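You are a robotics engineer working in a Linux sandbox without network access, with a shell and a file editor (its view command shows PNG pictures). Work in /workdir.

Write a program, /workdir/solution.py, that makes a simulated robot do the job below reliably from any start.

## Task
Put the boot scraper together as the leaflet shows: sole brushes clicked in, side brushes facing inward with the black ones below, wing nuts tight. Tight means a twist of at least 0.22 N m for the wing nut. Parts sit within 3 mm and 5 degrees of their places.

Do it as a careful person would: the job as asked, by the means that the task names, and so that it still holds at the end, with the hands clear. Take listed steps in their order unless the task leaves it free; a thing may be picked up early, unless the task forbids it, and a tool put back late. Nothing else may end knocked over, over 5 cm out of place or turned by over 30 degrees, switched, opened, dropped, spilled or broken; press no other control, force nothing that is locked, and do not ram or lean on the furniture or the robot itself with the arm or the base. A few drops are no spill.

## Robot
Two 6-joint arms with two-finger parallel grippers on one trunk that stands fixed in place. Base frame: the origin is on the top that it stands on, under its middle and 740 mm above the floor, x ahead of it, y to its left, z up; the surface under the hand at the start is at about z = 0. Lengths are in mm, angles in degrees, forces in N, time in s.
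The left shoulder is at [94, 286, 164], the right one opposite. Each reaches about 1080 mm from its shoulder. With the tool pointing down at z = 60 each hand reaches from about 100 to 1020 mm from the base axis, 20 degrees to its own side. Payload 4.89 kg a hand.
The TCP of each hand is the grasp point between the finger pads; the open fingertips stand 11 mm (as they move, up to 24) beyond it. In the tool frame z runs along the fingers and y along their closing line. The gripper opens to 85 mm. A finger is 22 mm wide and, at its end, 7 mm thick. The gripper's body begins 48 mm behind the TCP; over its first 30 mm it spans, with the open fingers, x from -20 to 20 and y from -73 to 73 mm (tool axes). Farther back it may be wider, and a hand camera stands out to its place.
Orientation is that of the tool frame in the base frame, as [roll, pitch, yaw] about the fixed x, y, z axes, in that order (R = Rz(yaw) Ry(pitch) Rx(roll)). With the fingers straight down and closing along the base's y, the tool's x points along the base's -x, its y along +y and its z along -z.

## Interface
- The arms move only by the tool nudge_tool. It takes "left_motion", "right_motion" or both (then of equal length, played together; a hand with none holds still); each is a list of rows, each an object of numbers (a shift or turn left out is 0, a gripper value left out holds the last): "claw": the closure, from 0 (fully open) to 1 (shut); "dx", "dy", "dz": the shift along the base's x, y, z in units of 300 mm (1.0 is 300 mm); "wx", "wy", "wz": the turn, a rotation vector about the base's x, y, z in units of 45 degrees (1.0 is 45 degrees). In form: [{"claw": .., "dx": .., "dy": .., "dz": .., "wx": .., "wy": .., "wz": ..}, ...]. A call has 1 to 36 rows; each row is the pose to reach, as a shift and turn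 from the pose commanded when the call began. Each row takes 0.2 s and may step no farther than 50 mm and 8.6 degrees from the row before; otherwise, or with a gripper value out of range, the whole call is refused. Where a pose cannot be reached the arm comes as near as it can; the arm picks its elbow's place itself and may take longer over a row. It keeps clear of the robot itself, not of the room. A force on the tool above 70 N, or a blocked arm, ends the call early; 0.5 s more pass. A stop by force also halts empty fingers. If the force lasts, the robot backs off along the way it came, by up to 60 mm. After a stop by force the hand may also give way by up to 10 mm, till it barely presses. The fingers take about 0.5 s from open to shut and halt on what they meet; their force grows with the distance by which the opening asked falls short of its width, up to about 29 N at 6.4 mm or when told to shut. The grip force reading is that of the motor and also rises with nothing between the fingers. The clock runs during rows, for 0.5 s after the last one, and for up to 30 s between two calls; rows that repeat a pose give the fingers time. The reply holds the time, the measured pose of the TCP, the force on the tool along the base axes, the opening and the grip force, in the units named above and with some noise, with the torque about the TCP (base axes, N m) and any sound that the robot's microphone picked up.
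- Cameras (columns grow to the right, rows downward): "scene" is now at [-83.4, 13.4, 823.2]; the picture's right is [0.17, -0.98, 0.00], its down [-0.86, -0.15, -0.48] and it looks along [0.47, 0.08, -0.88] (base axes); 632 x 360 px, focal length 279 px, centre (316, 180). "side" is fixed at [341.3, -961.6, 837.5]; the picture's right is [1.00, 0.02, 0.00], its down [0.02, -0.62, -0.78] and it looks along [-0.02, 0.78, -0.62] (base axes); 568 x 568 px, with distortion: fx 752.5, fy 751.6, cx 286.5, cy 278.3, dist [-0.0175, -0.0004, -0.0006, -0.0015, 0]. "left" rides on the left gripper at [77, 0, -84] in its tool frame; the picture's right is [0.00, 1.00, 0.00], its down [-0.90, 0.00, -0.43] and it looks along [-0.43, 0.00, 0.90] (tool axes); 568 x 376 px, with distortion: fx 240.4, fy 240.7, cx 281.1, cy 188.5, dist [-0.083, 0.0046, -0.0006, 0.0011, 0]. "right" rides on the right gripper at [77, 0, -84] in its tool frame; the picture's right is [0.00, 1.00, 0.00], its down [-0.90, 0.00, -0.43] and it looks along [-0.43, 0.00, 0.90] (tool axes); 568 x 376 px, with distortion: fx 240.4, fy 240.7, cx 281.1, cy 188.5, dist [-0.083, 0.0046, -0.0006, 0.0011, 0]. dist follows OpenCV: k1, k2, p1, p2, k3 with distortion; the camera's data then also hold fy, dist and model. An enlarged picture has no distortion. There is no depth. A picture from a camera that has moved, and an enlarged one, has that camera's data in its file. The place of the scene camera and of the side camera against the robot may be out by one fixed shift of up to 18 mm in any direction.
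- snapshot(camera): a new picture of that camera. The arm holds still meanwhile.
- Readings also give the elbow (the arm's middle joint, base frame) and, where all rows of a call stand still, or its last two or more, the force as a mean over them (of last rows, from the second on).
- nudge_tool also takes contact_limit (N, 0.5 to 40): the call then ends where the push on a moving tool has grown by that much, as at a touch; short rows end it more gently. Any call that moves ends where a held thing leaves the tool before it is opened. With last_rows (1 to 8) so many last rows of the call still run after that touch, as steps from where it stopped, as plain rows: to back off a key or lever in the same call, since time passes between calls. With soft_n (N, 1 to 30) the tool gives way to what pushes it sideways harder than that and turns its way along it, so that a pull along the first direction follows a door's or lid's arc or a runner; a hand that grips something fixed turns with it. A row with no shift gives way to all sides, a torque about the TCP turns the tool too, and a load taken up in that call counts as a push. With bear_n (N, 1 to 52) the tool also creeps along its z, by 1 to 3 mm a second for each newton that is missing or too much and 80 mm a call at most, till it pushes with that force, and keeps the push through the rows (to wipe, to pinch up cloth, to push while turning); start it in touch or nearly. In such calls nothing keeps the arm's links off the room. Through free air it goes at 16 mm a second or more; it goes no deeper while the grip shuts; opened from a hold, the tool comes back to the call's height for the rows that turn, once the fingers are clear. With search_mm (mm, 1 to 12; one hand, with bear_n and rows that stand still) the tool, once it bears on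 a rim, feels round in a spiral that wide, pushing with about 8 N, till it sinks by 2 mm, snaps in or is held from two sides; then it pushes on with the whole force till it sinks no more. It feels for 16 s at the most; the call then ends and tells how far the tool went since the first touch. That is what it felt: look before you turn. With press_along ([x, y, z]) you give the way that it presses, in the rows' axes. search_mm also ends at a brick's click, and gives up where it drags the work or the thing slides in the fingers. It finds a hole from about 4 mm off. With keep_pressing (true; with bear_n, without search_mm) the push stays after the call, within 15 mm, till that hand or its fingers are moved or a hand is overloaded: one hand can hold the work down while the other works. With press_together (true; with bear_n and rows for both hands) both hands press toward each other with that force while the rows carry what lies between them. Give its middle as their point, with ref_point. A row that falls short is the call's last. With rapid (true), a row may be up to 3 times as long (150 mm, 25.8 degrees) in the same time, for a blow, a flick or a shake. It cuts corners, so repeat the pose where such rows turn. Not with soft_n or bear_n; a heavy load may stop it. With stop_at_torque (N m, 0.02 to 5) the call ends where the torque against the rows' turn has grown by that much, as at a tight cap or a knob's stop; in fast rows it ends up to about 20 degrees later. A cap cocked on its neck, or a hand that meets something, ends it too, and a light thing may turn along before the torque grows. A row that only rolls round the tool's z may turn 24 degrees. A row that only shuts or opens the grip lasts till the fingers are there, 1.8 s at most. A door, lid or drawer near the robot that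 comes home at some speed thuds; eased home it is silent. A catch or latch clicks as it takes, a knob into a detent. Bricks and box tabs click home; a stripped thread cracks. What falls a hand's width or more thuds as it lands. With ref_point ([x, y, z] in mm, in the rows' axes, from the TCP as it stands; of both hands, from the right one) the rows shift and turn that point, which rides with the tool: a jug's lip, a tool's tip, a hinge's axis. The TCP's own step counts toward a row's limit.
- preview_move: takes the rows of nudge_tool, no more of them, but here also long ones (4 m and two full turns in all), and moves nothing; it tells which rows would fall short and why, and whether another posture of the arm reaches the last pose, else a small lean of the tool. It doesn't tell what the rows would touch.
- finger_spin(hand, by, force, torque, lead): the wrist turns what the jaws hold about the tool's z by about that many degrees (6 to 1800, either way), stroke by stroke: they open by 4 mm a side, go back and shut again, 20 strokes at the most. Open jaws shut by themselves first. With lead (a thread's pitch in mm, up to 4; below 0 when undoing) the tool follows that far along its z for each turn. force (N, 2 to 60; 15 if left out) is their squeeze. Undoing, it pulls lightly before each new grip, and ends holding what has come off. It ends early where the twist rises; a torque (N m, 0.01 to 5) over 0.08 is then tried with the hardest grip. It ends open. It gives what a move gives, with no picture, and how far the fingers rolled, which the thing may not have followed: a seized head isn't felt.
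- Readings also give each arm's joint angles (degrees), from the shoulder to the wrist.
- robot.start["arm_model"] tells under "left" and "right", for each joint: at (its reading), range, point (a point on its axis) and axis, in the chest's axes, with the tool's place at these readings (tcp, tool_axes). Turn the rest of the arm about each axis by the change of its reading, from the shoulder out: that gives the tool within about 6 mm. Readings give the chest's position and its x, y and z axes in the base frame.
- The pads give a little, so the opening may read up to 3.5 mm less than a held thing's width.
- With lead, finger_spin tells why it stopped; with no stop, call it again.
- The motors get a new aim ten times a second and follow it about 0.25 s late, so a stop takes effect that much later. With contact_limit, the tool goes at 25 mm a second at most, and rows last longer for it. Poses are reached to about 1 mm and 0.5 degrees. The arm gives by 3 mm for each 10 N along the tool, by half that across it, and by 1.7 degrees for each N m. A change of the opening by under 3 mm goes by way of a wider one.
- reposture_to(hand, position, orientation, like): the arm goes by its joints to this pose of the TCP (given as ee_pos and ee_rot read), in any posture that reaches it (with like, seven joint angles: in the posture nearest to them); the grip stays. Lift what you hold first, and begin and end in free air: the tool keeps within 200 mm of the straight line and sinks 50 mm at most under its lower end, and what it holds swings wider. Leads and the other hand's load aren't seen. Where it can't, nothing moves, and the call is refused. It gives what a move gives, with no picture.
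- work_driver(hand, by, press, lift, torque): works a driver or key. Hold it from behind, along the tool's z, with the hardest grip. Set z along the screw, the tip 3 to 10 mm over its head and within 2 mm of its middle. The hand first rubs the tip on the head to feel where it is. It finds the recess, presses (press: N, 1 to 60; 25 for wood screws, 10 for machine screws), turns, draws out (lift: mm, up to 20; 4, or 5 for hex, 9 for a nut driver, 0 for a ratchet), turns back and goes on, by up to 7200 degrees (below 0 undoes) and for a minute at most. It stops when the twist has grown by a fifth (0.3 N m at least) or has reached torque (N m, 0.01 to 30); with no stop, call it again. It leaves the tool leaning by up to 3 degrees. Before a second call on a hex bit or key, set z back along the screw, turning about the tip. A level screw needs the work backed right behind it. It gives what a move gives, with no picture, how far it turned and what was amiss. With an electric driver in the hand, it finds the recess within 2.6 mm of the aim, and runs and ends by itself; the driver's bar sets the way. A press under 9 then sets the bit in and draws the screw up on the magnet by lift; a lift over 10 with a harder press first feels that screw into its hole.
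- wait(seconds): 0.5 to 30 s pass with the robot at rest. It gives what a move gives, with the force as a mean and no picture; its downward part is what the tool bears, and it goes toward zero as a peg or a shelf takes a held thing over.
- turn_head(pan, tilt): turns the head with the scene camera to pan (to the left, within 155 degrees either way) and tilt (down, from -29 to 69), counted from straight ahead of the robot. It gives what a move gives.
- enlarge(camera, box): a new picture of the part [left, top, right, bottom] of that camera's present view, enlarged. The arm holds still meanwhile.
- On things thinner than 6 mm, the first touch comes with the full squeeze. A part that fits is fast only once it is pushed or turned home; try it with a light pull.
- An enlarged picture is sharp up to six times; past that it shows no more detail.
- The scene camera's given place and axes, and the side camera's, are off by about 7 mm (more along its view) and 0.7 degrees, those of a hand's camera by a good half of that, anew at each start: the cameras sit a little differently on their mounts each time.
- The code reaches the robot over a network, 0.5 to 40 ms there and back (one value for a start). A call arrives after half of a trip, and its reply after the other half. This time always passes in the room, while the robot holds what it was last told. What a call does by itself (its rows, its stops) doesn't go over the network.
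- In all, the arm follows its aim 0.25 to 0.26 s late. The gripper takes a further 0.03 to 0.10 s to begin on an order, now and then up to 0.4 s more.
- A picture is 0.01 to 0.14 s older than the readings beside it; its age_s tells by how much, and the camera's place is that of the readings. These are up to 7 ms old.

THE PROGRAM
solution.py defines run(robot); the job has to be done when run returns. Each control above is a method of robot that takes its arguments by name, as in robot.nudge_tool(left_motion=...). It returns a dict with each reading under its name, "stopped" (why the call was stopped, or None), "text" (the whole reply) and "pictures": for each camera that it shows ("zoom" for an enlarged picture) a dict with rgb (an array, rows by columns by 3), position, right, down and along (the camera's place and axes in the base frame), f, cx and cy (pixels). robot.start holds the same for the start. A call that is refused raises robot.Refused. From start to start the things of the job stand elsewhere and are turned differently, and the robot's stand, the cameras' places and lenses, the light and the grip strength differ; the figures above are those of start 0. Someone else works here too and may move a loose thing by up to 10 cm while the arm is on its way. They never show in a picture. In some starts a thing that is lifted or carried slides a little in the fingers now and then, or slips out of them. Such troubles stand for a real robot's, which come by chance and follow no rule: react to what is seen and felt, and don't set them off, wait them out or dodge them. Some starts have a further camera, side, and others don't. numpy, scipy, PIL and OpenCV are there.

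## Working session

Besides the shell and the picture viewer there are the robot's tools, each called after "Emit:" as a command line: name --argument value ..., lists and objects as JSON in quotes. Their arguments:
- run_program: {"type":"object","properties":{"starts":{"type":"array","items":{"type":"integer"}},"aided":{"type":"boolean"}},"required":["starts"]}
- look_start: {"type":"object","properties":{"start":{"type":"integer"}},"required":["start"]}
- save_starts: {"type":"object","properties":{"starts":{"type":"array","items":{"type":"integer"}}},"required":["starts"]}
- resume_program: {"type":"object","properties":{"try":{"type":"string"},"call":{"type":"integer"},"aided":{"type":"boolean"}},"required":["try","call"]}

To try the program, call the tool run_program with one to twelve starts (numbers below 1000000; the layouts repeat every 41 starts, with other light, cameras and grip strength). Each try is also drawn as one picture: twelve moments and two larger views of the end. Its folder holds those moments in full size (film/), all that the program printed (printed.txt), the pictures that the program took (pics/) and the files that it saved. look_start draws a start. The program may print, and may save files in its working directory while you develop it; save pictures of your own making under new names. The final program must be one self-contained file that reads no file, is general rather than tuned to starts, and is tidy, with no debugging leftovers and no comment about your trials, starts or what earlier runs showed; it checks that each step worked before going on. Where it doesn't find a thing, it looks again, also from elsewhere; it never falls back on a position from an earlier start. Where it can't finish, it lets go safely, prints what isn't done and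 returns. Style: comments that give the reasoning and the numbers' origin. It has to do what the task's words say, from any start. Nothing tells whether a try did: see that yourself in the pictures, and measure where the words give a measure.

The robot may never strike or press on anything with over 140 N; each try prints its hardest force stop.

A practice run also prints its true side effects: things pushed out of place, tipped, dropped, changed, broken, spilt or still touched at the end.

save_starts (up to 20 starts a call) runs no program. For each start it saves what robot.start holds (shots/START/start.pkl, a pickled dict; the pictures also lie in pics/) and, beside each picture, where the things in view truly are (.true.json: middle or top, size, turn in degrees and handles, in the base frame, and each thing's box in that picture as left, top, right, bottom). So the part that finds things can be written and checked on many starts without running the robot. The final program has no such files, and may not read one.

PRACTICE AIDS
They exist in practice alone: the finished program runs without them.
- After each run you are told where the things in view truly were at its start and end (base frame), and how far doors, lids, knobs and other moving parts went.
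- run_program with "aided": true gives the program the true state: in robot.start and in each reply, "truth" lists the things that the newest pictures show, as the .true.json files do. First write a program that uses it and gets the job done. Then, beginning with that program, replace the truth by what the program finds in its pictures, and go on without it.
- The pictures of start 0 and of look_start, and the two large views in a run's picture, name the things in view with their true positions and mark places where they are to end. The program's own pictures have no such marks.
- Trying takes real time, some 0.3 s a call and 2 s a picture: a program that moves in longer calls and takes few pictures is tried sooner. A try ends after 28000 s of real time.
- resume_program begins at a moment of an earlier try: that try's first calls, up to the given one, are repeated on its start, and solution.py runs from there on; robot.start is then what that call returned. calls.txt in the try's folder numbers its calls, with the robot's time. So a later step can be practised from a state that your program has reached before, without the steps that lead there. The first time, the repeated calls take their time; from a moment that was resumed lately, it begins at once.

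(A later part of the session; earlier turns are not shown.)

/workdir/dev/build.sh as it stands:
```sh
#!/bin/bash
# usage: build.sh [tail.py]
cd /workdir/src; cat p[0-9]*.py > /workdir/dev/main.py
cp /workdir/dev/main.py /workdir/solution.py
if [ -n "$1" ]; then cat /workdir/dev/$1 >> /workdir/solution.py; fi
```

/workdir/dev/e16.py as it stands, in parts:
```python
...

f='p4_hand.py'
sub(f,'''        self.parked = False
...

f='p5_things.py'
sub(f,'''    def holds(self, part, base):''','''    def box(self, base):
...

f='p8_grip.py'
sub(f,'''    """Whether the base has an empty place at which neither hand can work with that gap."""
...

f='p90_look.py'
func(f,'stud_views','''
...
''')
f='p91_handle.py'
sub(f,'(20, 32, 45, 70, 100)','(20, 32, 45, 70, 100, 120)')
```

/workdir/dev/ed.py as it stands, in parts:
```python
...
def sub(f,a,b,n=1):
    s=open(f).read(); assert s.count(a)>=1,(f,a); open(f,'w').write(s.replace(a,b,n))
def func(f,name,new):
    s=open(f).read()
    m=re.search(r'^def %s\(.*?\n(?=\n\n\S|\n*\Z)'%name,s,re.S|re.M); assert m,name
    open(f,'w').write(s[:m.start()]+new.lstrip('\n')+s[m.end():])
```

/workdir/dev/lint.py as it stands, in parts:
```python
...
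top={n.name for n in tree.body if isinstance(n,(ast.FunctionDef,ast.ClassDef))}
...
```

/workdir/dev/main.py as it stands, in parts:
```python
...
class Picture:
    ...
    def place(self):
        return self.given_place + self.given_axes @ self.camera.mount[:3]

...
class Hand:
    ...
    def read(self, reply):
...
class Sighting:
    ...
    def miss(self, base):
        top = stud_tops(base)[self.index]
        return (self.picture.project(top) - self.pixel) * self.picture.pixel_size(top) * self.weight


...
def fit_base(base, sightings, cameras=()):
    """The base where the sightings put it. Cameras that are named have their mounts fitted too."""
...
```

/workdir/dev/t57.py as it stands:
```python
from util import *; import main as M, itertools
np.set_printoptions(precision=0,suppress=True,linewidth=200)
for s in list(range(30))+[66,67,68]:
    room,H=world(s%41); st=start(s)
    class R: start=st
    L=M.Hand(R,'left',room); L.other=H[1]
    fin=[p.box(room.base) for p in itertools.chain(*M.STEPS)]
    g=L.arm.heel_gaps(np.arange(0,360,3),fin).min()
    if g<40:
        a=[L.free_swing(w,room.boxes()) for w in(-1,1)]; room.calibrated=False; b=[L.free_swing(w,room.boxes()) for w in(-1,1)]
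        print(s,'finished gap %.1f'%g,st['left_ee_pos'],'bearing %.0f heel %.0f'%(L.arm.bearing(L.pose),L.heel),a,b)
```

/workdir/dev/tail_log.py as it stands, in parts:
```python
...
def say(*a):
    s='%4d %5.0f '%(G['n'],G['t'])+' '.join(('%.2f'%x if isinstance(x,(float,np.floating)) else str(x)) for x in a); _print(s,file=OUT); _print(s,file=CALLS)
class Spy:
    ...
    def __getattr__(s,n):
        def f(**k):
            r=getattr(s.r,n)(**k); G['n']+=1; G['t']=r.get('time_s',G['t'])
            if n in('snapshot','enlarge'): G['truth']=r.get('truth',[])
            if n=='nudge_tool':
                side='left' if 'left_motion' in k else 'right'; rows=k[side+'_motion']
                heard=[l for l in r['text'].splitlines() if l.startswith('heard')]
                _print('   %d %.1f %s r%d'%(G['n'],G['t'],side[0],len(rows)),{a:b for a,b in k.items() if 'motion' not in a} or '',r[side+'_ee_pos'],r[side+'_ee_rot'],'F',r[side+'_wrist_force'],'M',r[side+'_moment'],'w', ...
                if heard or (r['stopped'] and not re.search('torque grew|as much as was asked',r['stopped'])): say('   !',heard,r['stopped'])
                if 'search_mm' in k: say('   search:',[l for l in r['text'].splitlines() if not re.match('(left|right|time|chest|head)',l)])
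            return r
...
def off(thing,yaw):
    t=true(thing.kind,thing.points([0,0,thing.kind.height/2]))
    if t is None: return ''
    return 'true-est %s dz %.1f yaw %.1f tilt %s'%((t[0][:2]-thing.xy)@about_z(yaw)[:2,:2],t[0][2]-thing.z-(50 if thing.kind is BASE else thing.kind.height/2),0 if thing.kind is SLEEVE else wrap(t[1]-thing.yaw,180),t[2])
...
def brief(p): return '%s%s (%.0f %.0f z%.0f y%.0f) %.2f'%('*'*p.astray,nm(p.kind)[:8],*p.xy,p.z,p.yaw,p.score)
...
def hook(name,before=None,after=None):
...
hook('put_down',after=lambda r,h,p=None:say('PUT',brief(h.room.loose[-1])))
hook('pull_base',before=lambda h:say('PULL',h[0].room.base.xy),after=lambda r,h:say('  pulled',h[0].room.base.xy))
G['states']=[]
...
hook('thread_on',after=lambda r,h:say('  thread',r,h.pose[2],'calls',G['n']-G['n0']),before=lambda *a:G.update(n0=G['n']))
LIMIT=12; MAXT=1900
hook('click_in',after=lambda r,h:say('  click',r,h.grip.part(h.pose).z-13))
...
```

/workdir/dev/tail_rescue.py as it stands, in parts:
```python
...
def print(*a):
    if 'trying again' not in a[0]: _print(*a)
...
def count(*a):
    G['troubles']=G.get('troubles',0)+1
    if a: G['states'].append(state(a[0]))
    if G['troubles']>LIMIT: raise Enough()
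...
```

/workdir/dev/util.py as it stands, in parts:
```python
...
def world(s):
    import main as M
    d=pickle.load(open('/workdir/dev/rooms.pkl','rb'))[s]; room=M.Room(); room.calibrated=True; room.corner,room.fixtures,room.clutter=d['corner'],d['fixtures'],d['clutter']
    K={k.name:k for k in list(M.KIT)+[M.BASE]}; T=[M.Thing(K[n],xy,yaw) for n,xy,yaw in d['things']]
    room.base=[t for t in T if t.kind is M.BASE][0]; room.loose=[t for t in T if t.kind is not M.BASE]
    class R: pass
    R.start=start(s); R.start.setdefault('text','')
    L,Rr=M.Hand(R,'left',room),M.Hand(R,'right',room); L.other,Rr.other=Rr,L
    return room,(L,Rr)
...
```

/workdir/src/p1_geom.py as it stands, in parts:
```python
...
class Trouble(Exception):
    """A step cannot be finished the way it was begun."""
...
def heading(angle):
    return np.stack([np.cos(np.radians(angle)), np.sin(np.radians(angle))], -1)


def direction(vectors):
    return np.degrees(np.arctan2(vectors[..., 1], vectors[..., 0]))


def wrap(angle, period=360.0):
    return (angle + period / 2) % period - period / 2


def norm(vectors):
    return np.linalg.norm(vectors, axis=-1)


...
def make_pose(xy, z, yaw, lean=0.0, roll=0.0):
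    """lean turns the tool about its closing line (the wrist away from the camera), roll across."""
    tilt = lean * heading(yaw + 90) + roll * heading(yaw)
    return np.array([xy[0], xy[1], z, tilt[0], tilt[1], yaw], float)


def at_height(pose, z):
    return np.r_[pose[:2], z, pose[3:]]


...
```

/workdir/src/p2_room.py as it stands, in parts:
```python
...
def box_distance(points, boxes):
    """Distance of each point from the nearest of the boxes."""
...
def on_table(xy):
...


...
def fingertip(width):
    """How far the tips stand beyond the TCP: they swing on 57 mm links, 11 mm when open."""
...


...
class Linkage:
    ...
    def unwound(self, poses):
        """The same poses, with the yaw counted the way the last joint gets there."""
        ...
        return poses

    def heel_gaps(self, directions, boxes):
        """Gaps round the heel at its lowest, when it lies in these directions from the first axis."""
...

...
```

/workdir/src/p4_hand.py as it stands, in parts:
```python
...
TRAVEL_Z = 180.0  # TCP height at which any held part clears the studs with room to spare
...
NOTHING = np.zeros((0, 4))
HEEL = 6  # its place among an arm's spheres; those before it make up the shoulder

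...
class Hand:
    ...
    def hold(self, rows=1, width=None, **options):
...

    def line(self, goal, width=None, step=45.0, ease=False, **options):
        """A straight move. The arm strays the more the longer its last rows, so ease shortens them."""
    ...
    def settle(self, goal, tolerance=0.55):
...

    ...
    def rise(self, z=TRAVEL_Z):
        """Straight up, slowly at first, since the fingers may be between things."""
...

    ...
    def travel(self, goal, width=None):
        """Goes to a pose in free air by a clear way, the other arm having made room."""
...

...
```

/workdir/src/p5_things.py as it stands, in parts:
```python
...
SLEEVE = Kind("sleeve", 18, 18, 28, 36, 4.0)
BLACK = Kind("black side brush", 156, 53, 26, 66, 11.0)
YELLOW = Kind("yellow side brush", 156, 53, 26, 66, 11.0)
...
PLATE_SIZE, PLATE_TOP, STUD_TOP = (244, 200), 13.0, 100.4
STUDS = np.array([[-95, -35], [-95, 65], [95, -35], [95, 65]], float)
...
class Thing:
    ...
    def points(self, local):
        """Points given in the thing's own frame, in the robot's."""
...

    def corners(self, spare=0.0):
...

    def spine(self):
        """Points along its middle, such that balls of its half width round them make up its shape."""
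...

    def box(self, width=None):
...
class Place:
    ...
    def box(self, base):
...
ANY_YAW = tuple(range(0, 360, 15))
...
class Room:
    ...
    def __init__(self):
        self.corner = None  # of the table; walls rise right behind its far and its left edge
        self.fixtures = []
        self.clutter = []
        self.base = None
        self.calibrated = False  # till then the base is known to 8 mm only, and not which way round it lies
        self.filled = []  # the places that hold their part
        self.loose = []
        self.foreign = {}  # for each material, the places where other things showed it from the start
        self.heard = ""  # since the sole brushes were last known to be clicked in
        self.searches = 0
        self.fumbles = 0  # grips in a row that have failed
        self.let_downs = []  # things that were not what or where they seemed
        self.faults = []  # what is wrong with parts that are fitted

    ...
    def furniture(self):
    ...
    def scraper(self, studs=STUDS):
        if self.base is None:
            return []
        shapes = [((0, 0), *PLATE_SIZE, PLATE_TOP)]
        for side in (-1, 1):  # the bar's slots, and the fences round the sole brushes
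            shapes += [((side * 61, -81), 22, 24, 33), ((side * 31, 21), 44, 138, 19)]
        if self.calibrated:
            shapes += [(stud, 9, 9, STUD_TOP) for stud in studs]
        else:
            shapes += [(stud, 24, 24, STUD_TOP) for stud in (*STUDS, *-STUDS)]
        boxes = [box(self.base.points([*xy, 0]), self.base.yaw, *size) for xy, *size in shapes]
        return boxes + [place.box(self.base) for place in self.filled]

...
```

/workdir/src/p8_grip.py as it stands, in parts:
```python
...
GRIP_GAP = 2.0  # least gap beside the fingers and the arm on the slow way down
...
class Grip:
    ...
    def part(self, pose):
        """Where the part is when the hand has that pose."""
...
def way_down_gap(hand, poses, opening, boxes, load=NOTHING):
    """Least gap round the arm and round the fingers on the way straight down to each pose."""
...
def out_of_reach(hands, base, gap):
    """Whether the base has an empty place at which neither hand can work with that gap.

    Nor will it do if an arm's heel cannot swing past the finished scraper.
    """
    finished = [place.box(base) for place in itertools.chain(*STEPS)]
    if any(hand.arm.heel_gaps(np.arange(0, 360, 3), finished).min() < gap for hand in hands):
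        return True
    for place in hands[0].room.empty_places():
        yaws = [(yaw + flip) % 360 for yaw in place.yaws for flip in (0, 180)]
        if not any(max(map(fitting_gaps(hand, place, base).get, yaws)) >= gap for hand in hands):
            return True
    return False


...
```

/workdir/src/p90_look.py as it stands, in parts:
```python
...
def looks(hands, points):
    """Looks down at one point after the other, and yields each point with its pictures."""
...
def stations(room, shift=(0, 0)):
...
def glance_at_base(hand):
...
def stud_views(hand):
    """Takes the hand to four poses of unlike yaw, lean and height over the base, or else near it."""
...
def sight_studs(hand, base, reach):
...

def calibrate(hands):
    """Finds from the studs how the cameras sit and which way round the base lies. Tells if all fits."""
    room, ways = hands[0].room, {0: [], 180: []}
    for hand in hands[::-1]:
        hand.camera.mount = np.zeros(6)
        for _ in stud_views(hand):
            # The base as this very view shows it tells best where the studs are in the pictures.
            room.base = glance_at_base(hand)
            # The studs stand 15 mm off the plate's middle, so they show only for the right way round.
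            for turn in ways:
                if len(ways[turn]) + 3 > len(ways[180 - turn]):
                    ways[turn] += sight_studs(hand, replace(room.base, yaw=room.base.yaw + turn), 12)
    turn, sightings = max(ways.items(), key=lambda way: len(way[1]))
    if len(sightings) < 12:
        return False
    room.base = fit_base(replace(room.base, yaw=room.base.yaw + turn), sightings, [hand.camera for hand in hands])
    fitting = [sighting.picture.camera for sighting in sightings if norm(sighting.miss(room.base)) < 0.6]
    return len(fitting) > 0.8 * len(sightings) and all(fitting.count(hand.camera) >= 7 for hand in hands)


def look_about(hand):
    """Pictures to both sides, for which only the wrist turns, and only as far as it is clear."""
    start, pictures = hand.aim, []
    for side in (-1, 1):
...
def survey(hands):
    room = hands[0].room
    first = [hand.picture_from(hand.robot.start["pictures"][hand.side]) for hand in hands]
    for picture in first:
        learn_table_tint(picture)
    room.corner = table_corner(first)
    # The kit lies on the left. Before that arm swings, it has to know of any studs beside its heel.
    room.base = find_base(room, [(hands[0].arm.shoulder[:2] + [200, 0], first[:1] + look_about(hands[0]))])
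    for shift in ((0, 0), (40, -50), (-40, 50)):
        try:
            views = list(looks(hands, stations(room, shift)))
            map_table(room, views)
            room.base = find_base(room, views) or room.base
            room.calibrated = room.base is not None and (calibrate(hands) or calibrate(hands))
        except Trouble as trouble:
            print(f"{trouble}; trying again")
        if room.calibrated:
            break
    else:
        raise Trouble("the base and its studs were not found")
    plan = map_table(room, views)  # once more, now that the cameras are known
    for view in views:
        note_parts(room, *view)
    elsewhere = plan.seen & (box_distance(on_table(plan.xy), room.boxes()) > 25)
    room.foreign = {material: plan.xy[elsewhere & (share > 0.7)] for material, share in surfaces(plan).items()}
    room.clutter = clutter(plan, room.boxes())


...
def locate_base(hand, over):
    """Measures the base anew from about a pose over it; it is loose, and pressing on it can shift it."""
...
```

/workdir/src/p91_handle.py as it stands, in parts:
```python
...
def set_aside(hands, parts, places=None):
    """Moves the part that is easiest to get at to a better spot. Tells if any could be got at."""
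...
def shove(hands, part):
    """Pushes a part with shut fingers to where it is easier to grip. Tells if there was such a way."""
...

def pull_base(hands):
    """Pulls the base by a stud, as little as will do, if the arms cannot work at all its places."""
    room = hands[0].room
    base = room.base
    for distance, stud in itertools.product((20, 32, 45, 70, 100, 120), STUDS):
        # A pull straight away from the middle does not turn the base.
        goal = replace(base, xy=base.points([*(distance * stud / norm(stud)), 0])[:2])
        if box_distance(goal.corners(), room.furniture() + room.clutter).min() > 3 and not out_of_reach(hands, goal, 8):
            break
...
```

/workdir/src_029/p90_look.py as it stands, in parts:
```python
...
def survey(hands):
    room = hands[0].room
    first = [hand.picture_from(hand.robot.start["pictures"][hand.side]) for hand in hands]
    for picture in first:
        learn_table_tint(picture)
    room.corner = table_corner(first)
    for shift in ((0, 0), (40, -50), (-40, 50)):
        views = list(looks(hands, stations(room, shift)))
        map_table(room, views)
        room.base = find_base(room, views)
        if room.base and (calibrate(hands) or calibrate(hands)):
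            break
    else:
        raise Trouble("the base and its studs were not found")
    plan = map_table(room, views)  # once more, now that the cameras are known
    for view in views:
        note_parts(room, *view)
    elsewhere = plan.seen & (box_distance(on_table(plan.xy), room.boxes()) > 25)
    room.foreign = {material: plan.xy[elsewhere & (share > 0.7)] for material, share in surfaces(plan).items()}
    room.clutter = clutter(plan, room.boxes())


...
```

View /workdir/v/a.png

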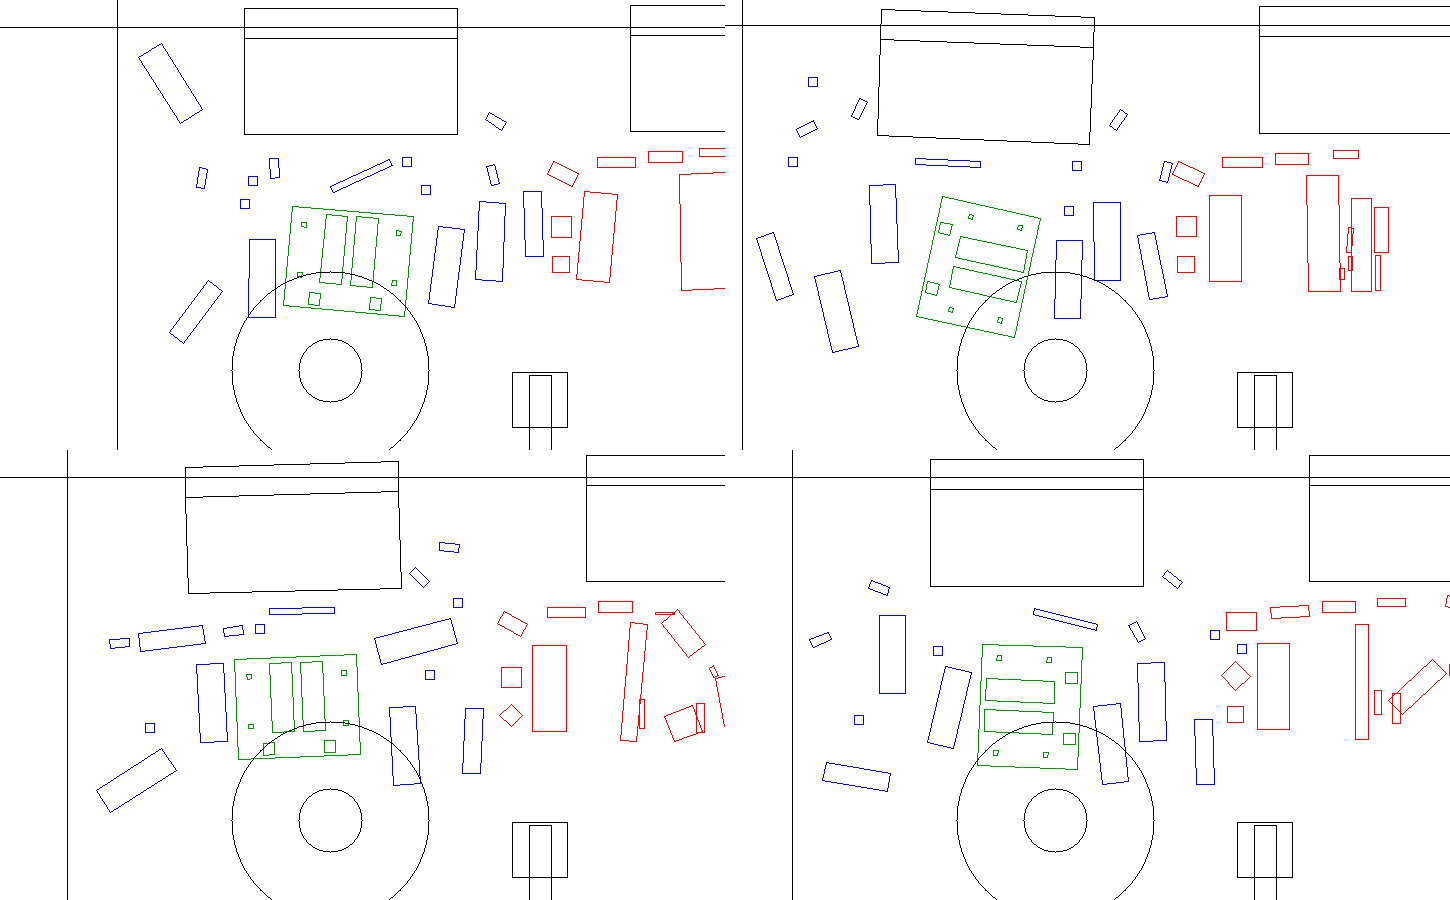

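```bash
cd /workdir/dev; cat > e17.py <<'E'
from ed import *
f='p5_things.py'
sub(f,'self.calibrated = False  #','self.studs_known = False  #')
sub(f,'if self.calibrated:','if self.studs_known:')
f='p90_look.py'
func(f,'calibrate','''
def calibrate(hands):
    """Finds from the studs how the cameras sit and which way round the base lies. Tells if all fits."""
    room, ways = hands[0].room, {0: [], 180: []}
    room.studs_known, yaw = False, room.base.yaw
    for hand in hands[::-1]:
        hand.camera.mount = np.zeros(6)
        for _ in stud_views(hand):
            # The base as this very view shows it tells best where the studs are in the pictures.
            seen = glance_at_base(hand)
            seen = replace(seen, yaw=yaw + wrap(seen.yaw - yaw, 180))
            room.base = room.base if room.studs_known else seen
            # The studs stand 15 mm off the plate's middle, so they show only for the right way round.
            for turn in ways:
                if len(ways[turn]) + 3 > len(ways[180 - turn]):
                    ways[turn] += sight_studs(hand, replace(seen, yaw=seen.yaw + turn), 12)
        turn, sightings = max(ways.items(), key=lambda way: len(way[1]))
        if len(sightings) >= 7:
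            room.base = fit_base(replace(seen, yaw=seen.yaw + turn), sightings, [either.camera for either in hands])
            room.studs_known = True
    fitting = [sighting.picture.camera for sighting in sightings if norm(sighting.miss(room.base)) < 0.6]
    return len(fitting) > 0.8 * len(sightings) and all(fitting.count(hand.camera) >= 7 for hand in hands)
''')
sub(f,'''    for shift in ((0, 0), (40, -50), (-40, 50)):
        try:''','''    hemmed_in = room.base and hands[0].arm.heel_gaps(ALL_ROUND, room.scraper()).min() < 3
    for shift in ((0, 0), (40, -50), (-40, 50)):
        try:''')
sub(f,'''            room.calibrated = room.base is not None and (calibrate(hands) or calibrate(hands))
        except Trouble as trouble:
            print(f"{trouble}; trying again")
        if room.calibrated:
            break
''','''            if room.base and (calibrate(hands) or calibrate(hands)):
                views = list(looks(hands, stations(room))) if hemmed_in else views  # the arm is freer now
                break
        except Trouble as trouble:
            print(f"{trouble}; trying again")
''')
sub('p4_hand.py','''HEEL = 6 ''','''ALL_ROUND = np.arange(0, 360, 3)
HEEL = 6 ''')
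sub('p8_grip.py','np.arange(0, 360, 3), finished','ALL_ROUND, finished')
f='p91_handle.py'
func(f,'pull_base','''
def towed(base, stud, pull):
    """The base at moments of a pull on one stud. It turns as if all its weight rubbed 135 from its middle."""
    track = [base]
    for step in [pull / 6] * 6:
        across = norm(stud) * heading(base.yaw + direction(stud) + 90)
        turn = across @ step / (135 ** 2 + stud @ stud)
        base = replace(base, xy=base.xy + step - turn * across, yaw=base.yaw + np.degrees(turn))
        track.append(base)
    return track


def parts_on_track(room, track):
    return [part for part in room.loose if box_distance(on_table(part.spine()[:, :2]), [base.box() for base in track])
            .min() < part.kind.width / 2 + 5]


def best_pull(hands, z):
    """The stud, pull, hand and yaw that bring the base into reach with the least ado."""
    room, pulls = hands[0].room, []
    for distance, stud, aside in itertools.product((20, 32, 45, 60, 80, 100, 120), STUDS, (0, -30, 30, -55, 55)):
        pull = distance * heading(room.base.yaw + direction(stud) + aside)
        track = towed(room.base, stud, pull)
        if box_distance(track[-1].corners(), room.furniture() + room.clutter).min() > 3:
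            pulls.append((distance + abs(aside) / 4 + 50 * len(parts_on_track(room, track)), stud, pull, track[-1]))
    for _, stud, pull, goal in sorted(pulls, key=lambda pull: pull[0]):
        if not out_of_reach(hands, goal, 8):
            boxes = room.furniture() + room.scraper(STUDS[norm(STUDS - stud) > 0])
            ends = [base.points([*stud, 0]) for base in (room.base, goal)]
            ways = [(min(way_down_gap(hand, hand.arm.unwound([make_pose(xy, z, yaw) for xy in ends]), 30, boxes)),
                     hand, yaw) for hand in hands for yaw in ANY_YAW]
            if ways := [way for way in ways if way[0] >= GRIP_GAP]:
                # Best of all, a finger pushes the stud with its face.
                facing = max(ways, key=lambda way: min(way[0], 20) - 8 * abs(pull @ heading(way[2])) / norm(pull))
                return stud, pull, *facing[1:]
    raise Trouble("there is no place for the base at which the arms can work")


def pull_base(hands):
    """Pulls the base by a stud to where the arms can work at all its places, or clears the way for that."""
    room = hands[0].room
    # Half way up the stud the fingertips are above the soles, and the palm is above the stud's top.
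    stack = [place.z + place.kind.height for place in room.filled if place.kind in (SLEEVE, BLACK, YELLOW)]
    z = max([50] + stack) + 2 + fingertip(8)
    stud, pull, hand, yaw = best_pull(hands, z)
    track = towed(room.base, stud, pull)
    if in_the_way := parts_on_track(room, track):
        swept = [base.box() for base in track]
        room.clutter += swept
        try:
            if not (set_aside(hands, in_the_way) or shove(hands, in_the_way[0])):
                raise Trouble("a part that cannot be got at lies in the way of the base")
        finally:
            room.clutter = [shape for shape in room.clutter if shape not in swept]
        return

    locate_base(hand, hand.arm.unwound(make_pose(room.base.points([*stud, 0]), TRAVEL_Z, yaw)))
    if norm(room.base.xy - track[0].xy) < 5:
        pose = hand.arm.unwound(make_pose(room.base.points([*stud, 0]), z, yaw))
        hand.travel(at_height(pose, TRAVEL_Z), 30)
        hand.settle(at_height(pose, STUD_TOP + 30), 1.0)
        hand.settle(pose)
        hand.hold(1, 0)
        # The base takes 20 N to slide, under which the arm gives by 5 mm and sags. Left to that,
        # it would press the base's feet down till they stick; 7 N upward is far from tipping it.
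        hand.hold(4, bear_n=7, press_along=[0, 0, 1])
        start = hand.pose
        hand.line(start + np.r_[pull * (1 + 5 / norm(pull)), 0, 0, 0, 0], step=1.5, bear_n=7, press_along=[0, 0, 1])
        hand.aim = hand.pose
        hand.hold(1, 30)
        room.base = towed(room.base, stud, (hand.pose - start)[:2])[-1]
        hand.rise()
        locate_base(hand, hand.aim)
''')
E
python3 e17.py; ./build.sh; python3 lint.py | tail -2; sed -i 's/room.calibrated=/room.studs_known=/' util.py t57.py mk_rooms2.py
cat > t59.py <<'E'
from util import *; import main as M, sys, time
np.set_printoptions(precision=0,suppress=True,linewidth=200)
for s in map(int,sys.argv[1:]):
    room,H=world(s); t0=time.time()
    if not M.out_of_reach(H,room.base,5): print(s,'no pull'); continue
    stud,pull,h,yaw=M.best_pull(H,76); tr=M.towed(room.base,stud,pull)
    print(s,stud,pull,'aside %.0f'%M.wrap(M.direction(pull)-room.base.yaw-M.direction(stud)),h.side,yaw,'moves',tr[-1].xy-room.base.xy,'%.1f'%(tr[-1].yaw-room.base.yaw),[p.kind.name for p in M.parts_on_track(room,tr)],'%.1fs'%(time.time()-t0),flush=True)
E
(python3 t59.py $(seq 0 2 29) > o1.txt & python3 t59.py $(seq 1 2 29) > o2.txt; wait); cat o1.txt o2.txt | grep -v "no pull"
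```

```text
undefined []
lines 2339 long []
12 [95. 65.] [ 11. -17.] aside 0 left 30 moves [ 11. -17.] 0.0 [] 2.5s
14 [ 95. -35.] [ 30. -12.] aside 0 left 75 moves [ 30. -12.] 0.0 [] 9.1s
18 [-95.  65.] [29. 34.] aside 0 left 135 moves [29. 34.] 0.0 [] 2.9s
20 [95. 65.] [ 36. -48.] aside 0 right 210 moves [ 36. -48.] 0.0 ['black side brush'] 4.5s
24 [ 95. -35.] [ 43. -13.] aside 0 left 75 moves [ 43. -13.] 0.0 [] 16.4s
26 [ 95. -35.] [ -5. 120.] aside -55 left 0 moves [-25.  96.] -17.8 ['black side brush'] 3.6s
1 [95. 65.] [ 22. -39.] aside 0 left 30 moves [ 22. -39.] 0.0 ['yellow side brush'] 4.1s
3 [95. 65.] [60.  1.] aside 55 left 90 moves [ 45. -11.] 9.7 [] 5.9s
7 [ 95. -35.] [ 26. -18.] aside 0 left 240 moves [ 26. -18.] 0.0 [] 11.1s
25 [ 95. -35.] [99. 13.] aside 30 left 285 moves [94. -2.] 8.9 ['scraper bar'] 2.4s
27 [-95.  65.] [42. 16.] aside -30 left 105 moves [35. 22.] -4.4 ['black side brush', 'scraper bar'] 2.8s
```

```bash
cd /workdir/dev; python3 - <<'E'
s=open('tail_log.py').read()
s=s.replace("hook('pull_base',before=lambda h:say('PULL',h[0].room.base.xy),after=lambda r,h:say('  pulled',h[0].room.base.xy))","hook('pull_base',before=lambda h:say('PULL',h[0].room.base.xy,h[0].room.base.yaw),after=lambda r,h:say('  pulled',h[0].room.base.xy,h[0].room.base.yaw))\nhook('best_pull',after=lambda r,h,z:say('  plan',r[0],r[1],r[2].side,r[3],'->',towed(h[0].room.base,r[0],r[1])[-1].xy,towed(h[0].room.base,r[0],r[1])[-1].yaw))\nhook('look_about')\nhook('find_base',after=lambda r,room,*a:room.base is None and say('first base',r and brief(r),r and off(r,0)))\n_fb=fit_base\ndef fit_base(b,s,c=()):\n    r=_fb(b,s,c)\n    if c: say('  fit',[[round(float(norm(x.miss(r))),1) for x in s if x.picture.camera is k] for k in c],[k.mount for k in c],off(r,0))\n    return r")
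s=s.replace("if heard or (r['stopped']","if 'leant' in r['text']: say('   ! LEANT',[l for l in r['text'].splitlines() if 'leant' in l])\n                if heard or (r['stopped']")
open('tail_log.py','w').write(s)
E
sed 's/MAXT=1900/MAXT=330/' tail_log.py > tail_short.py; ./build.sh tail_short.py
```

```text
(no output)
```

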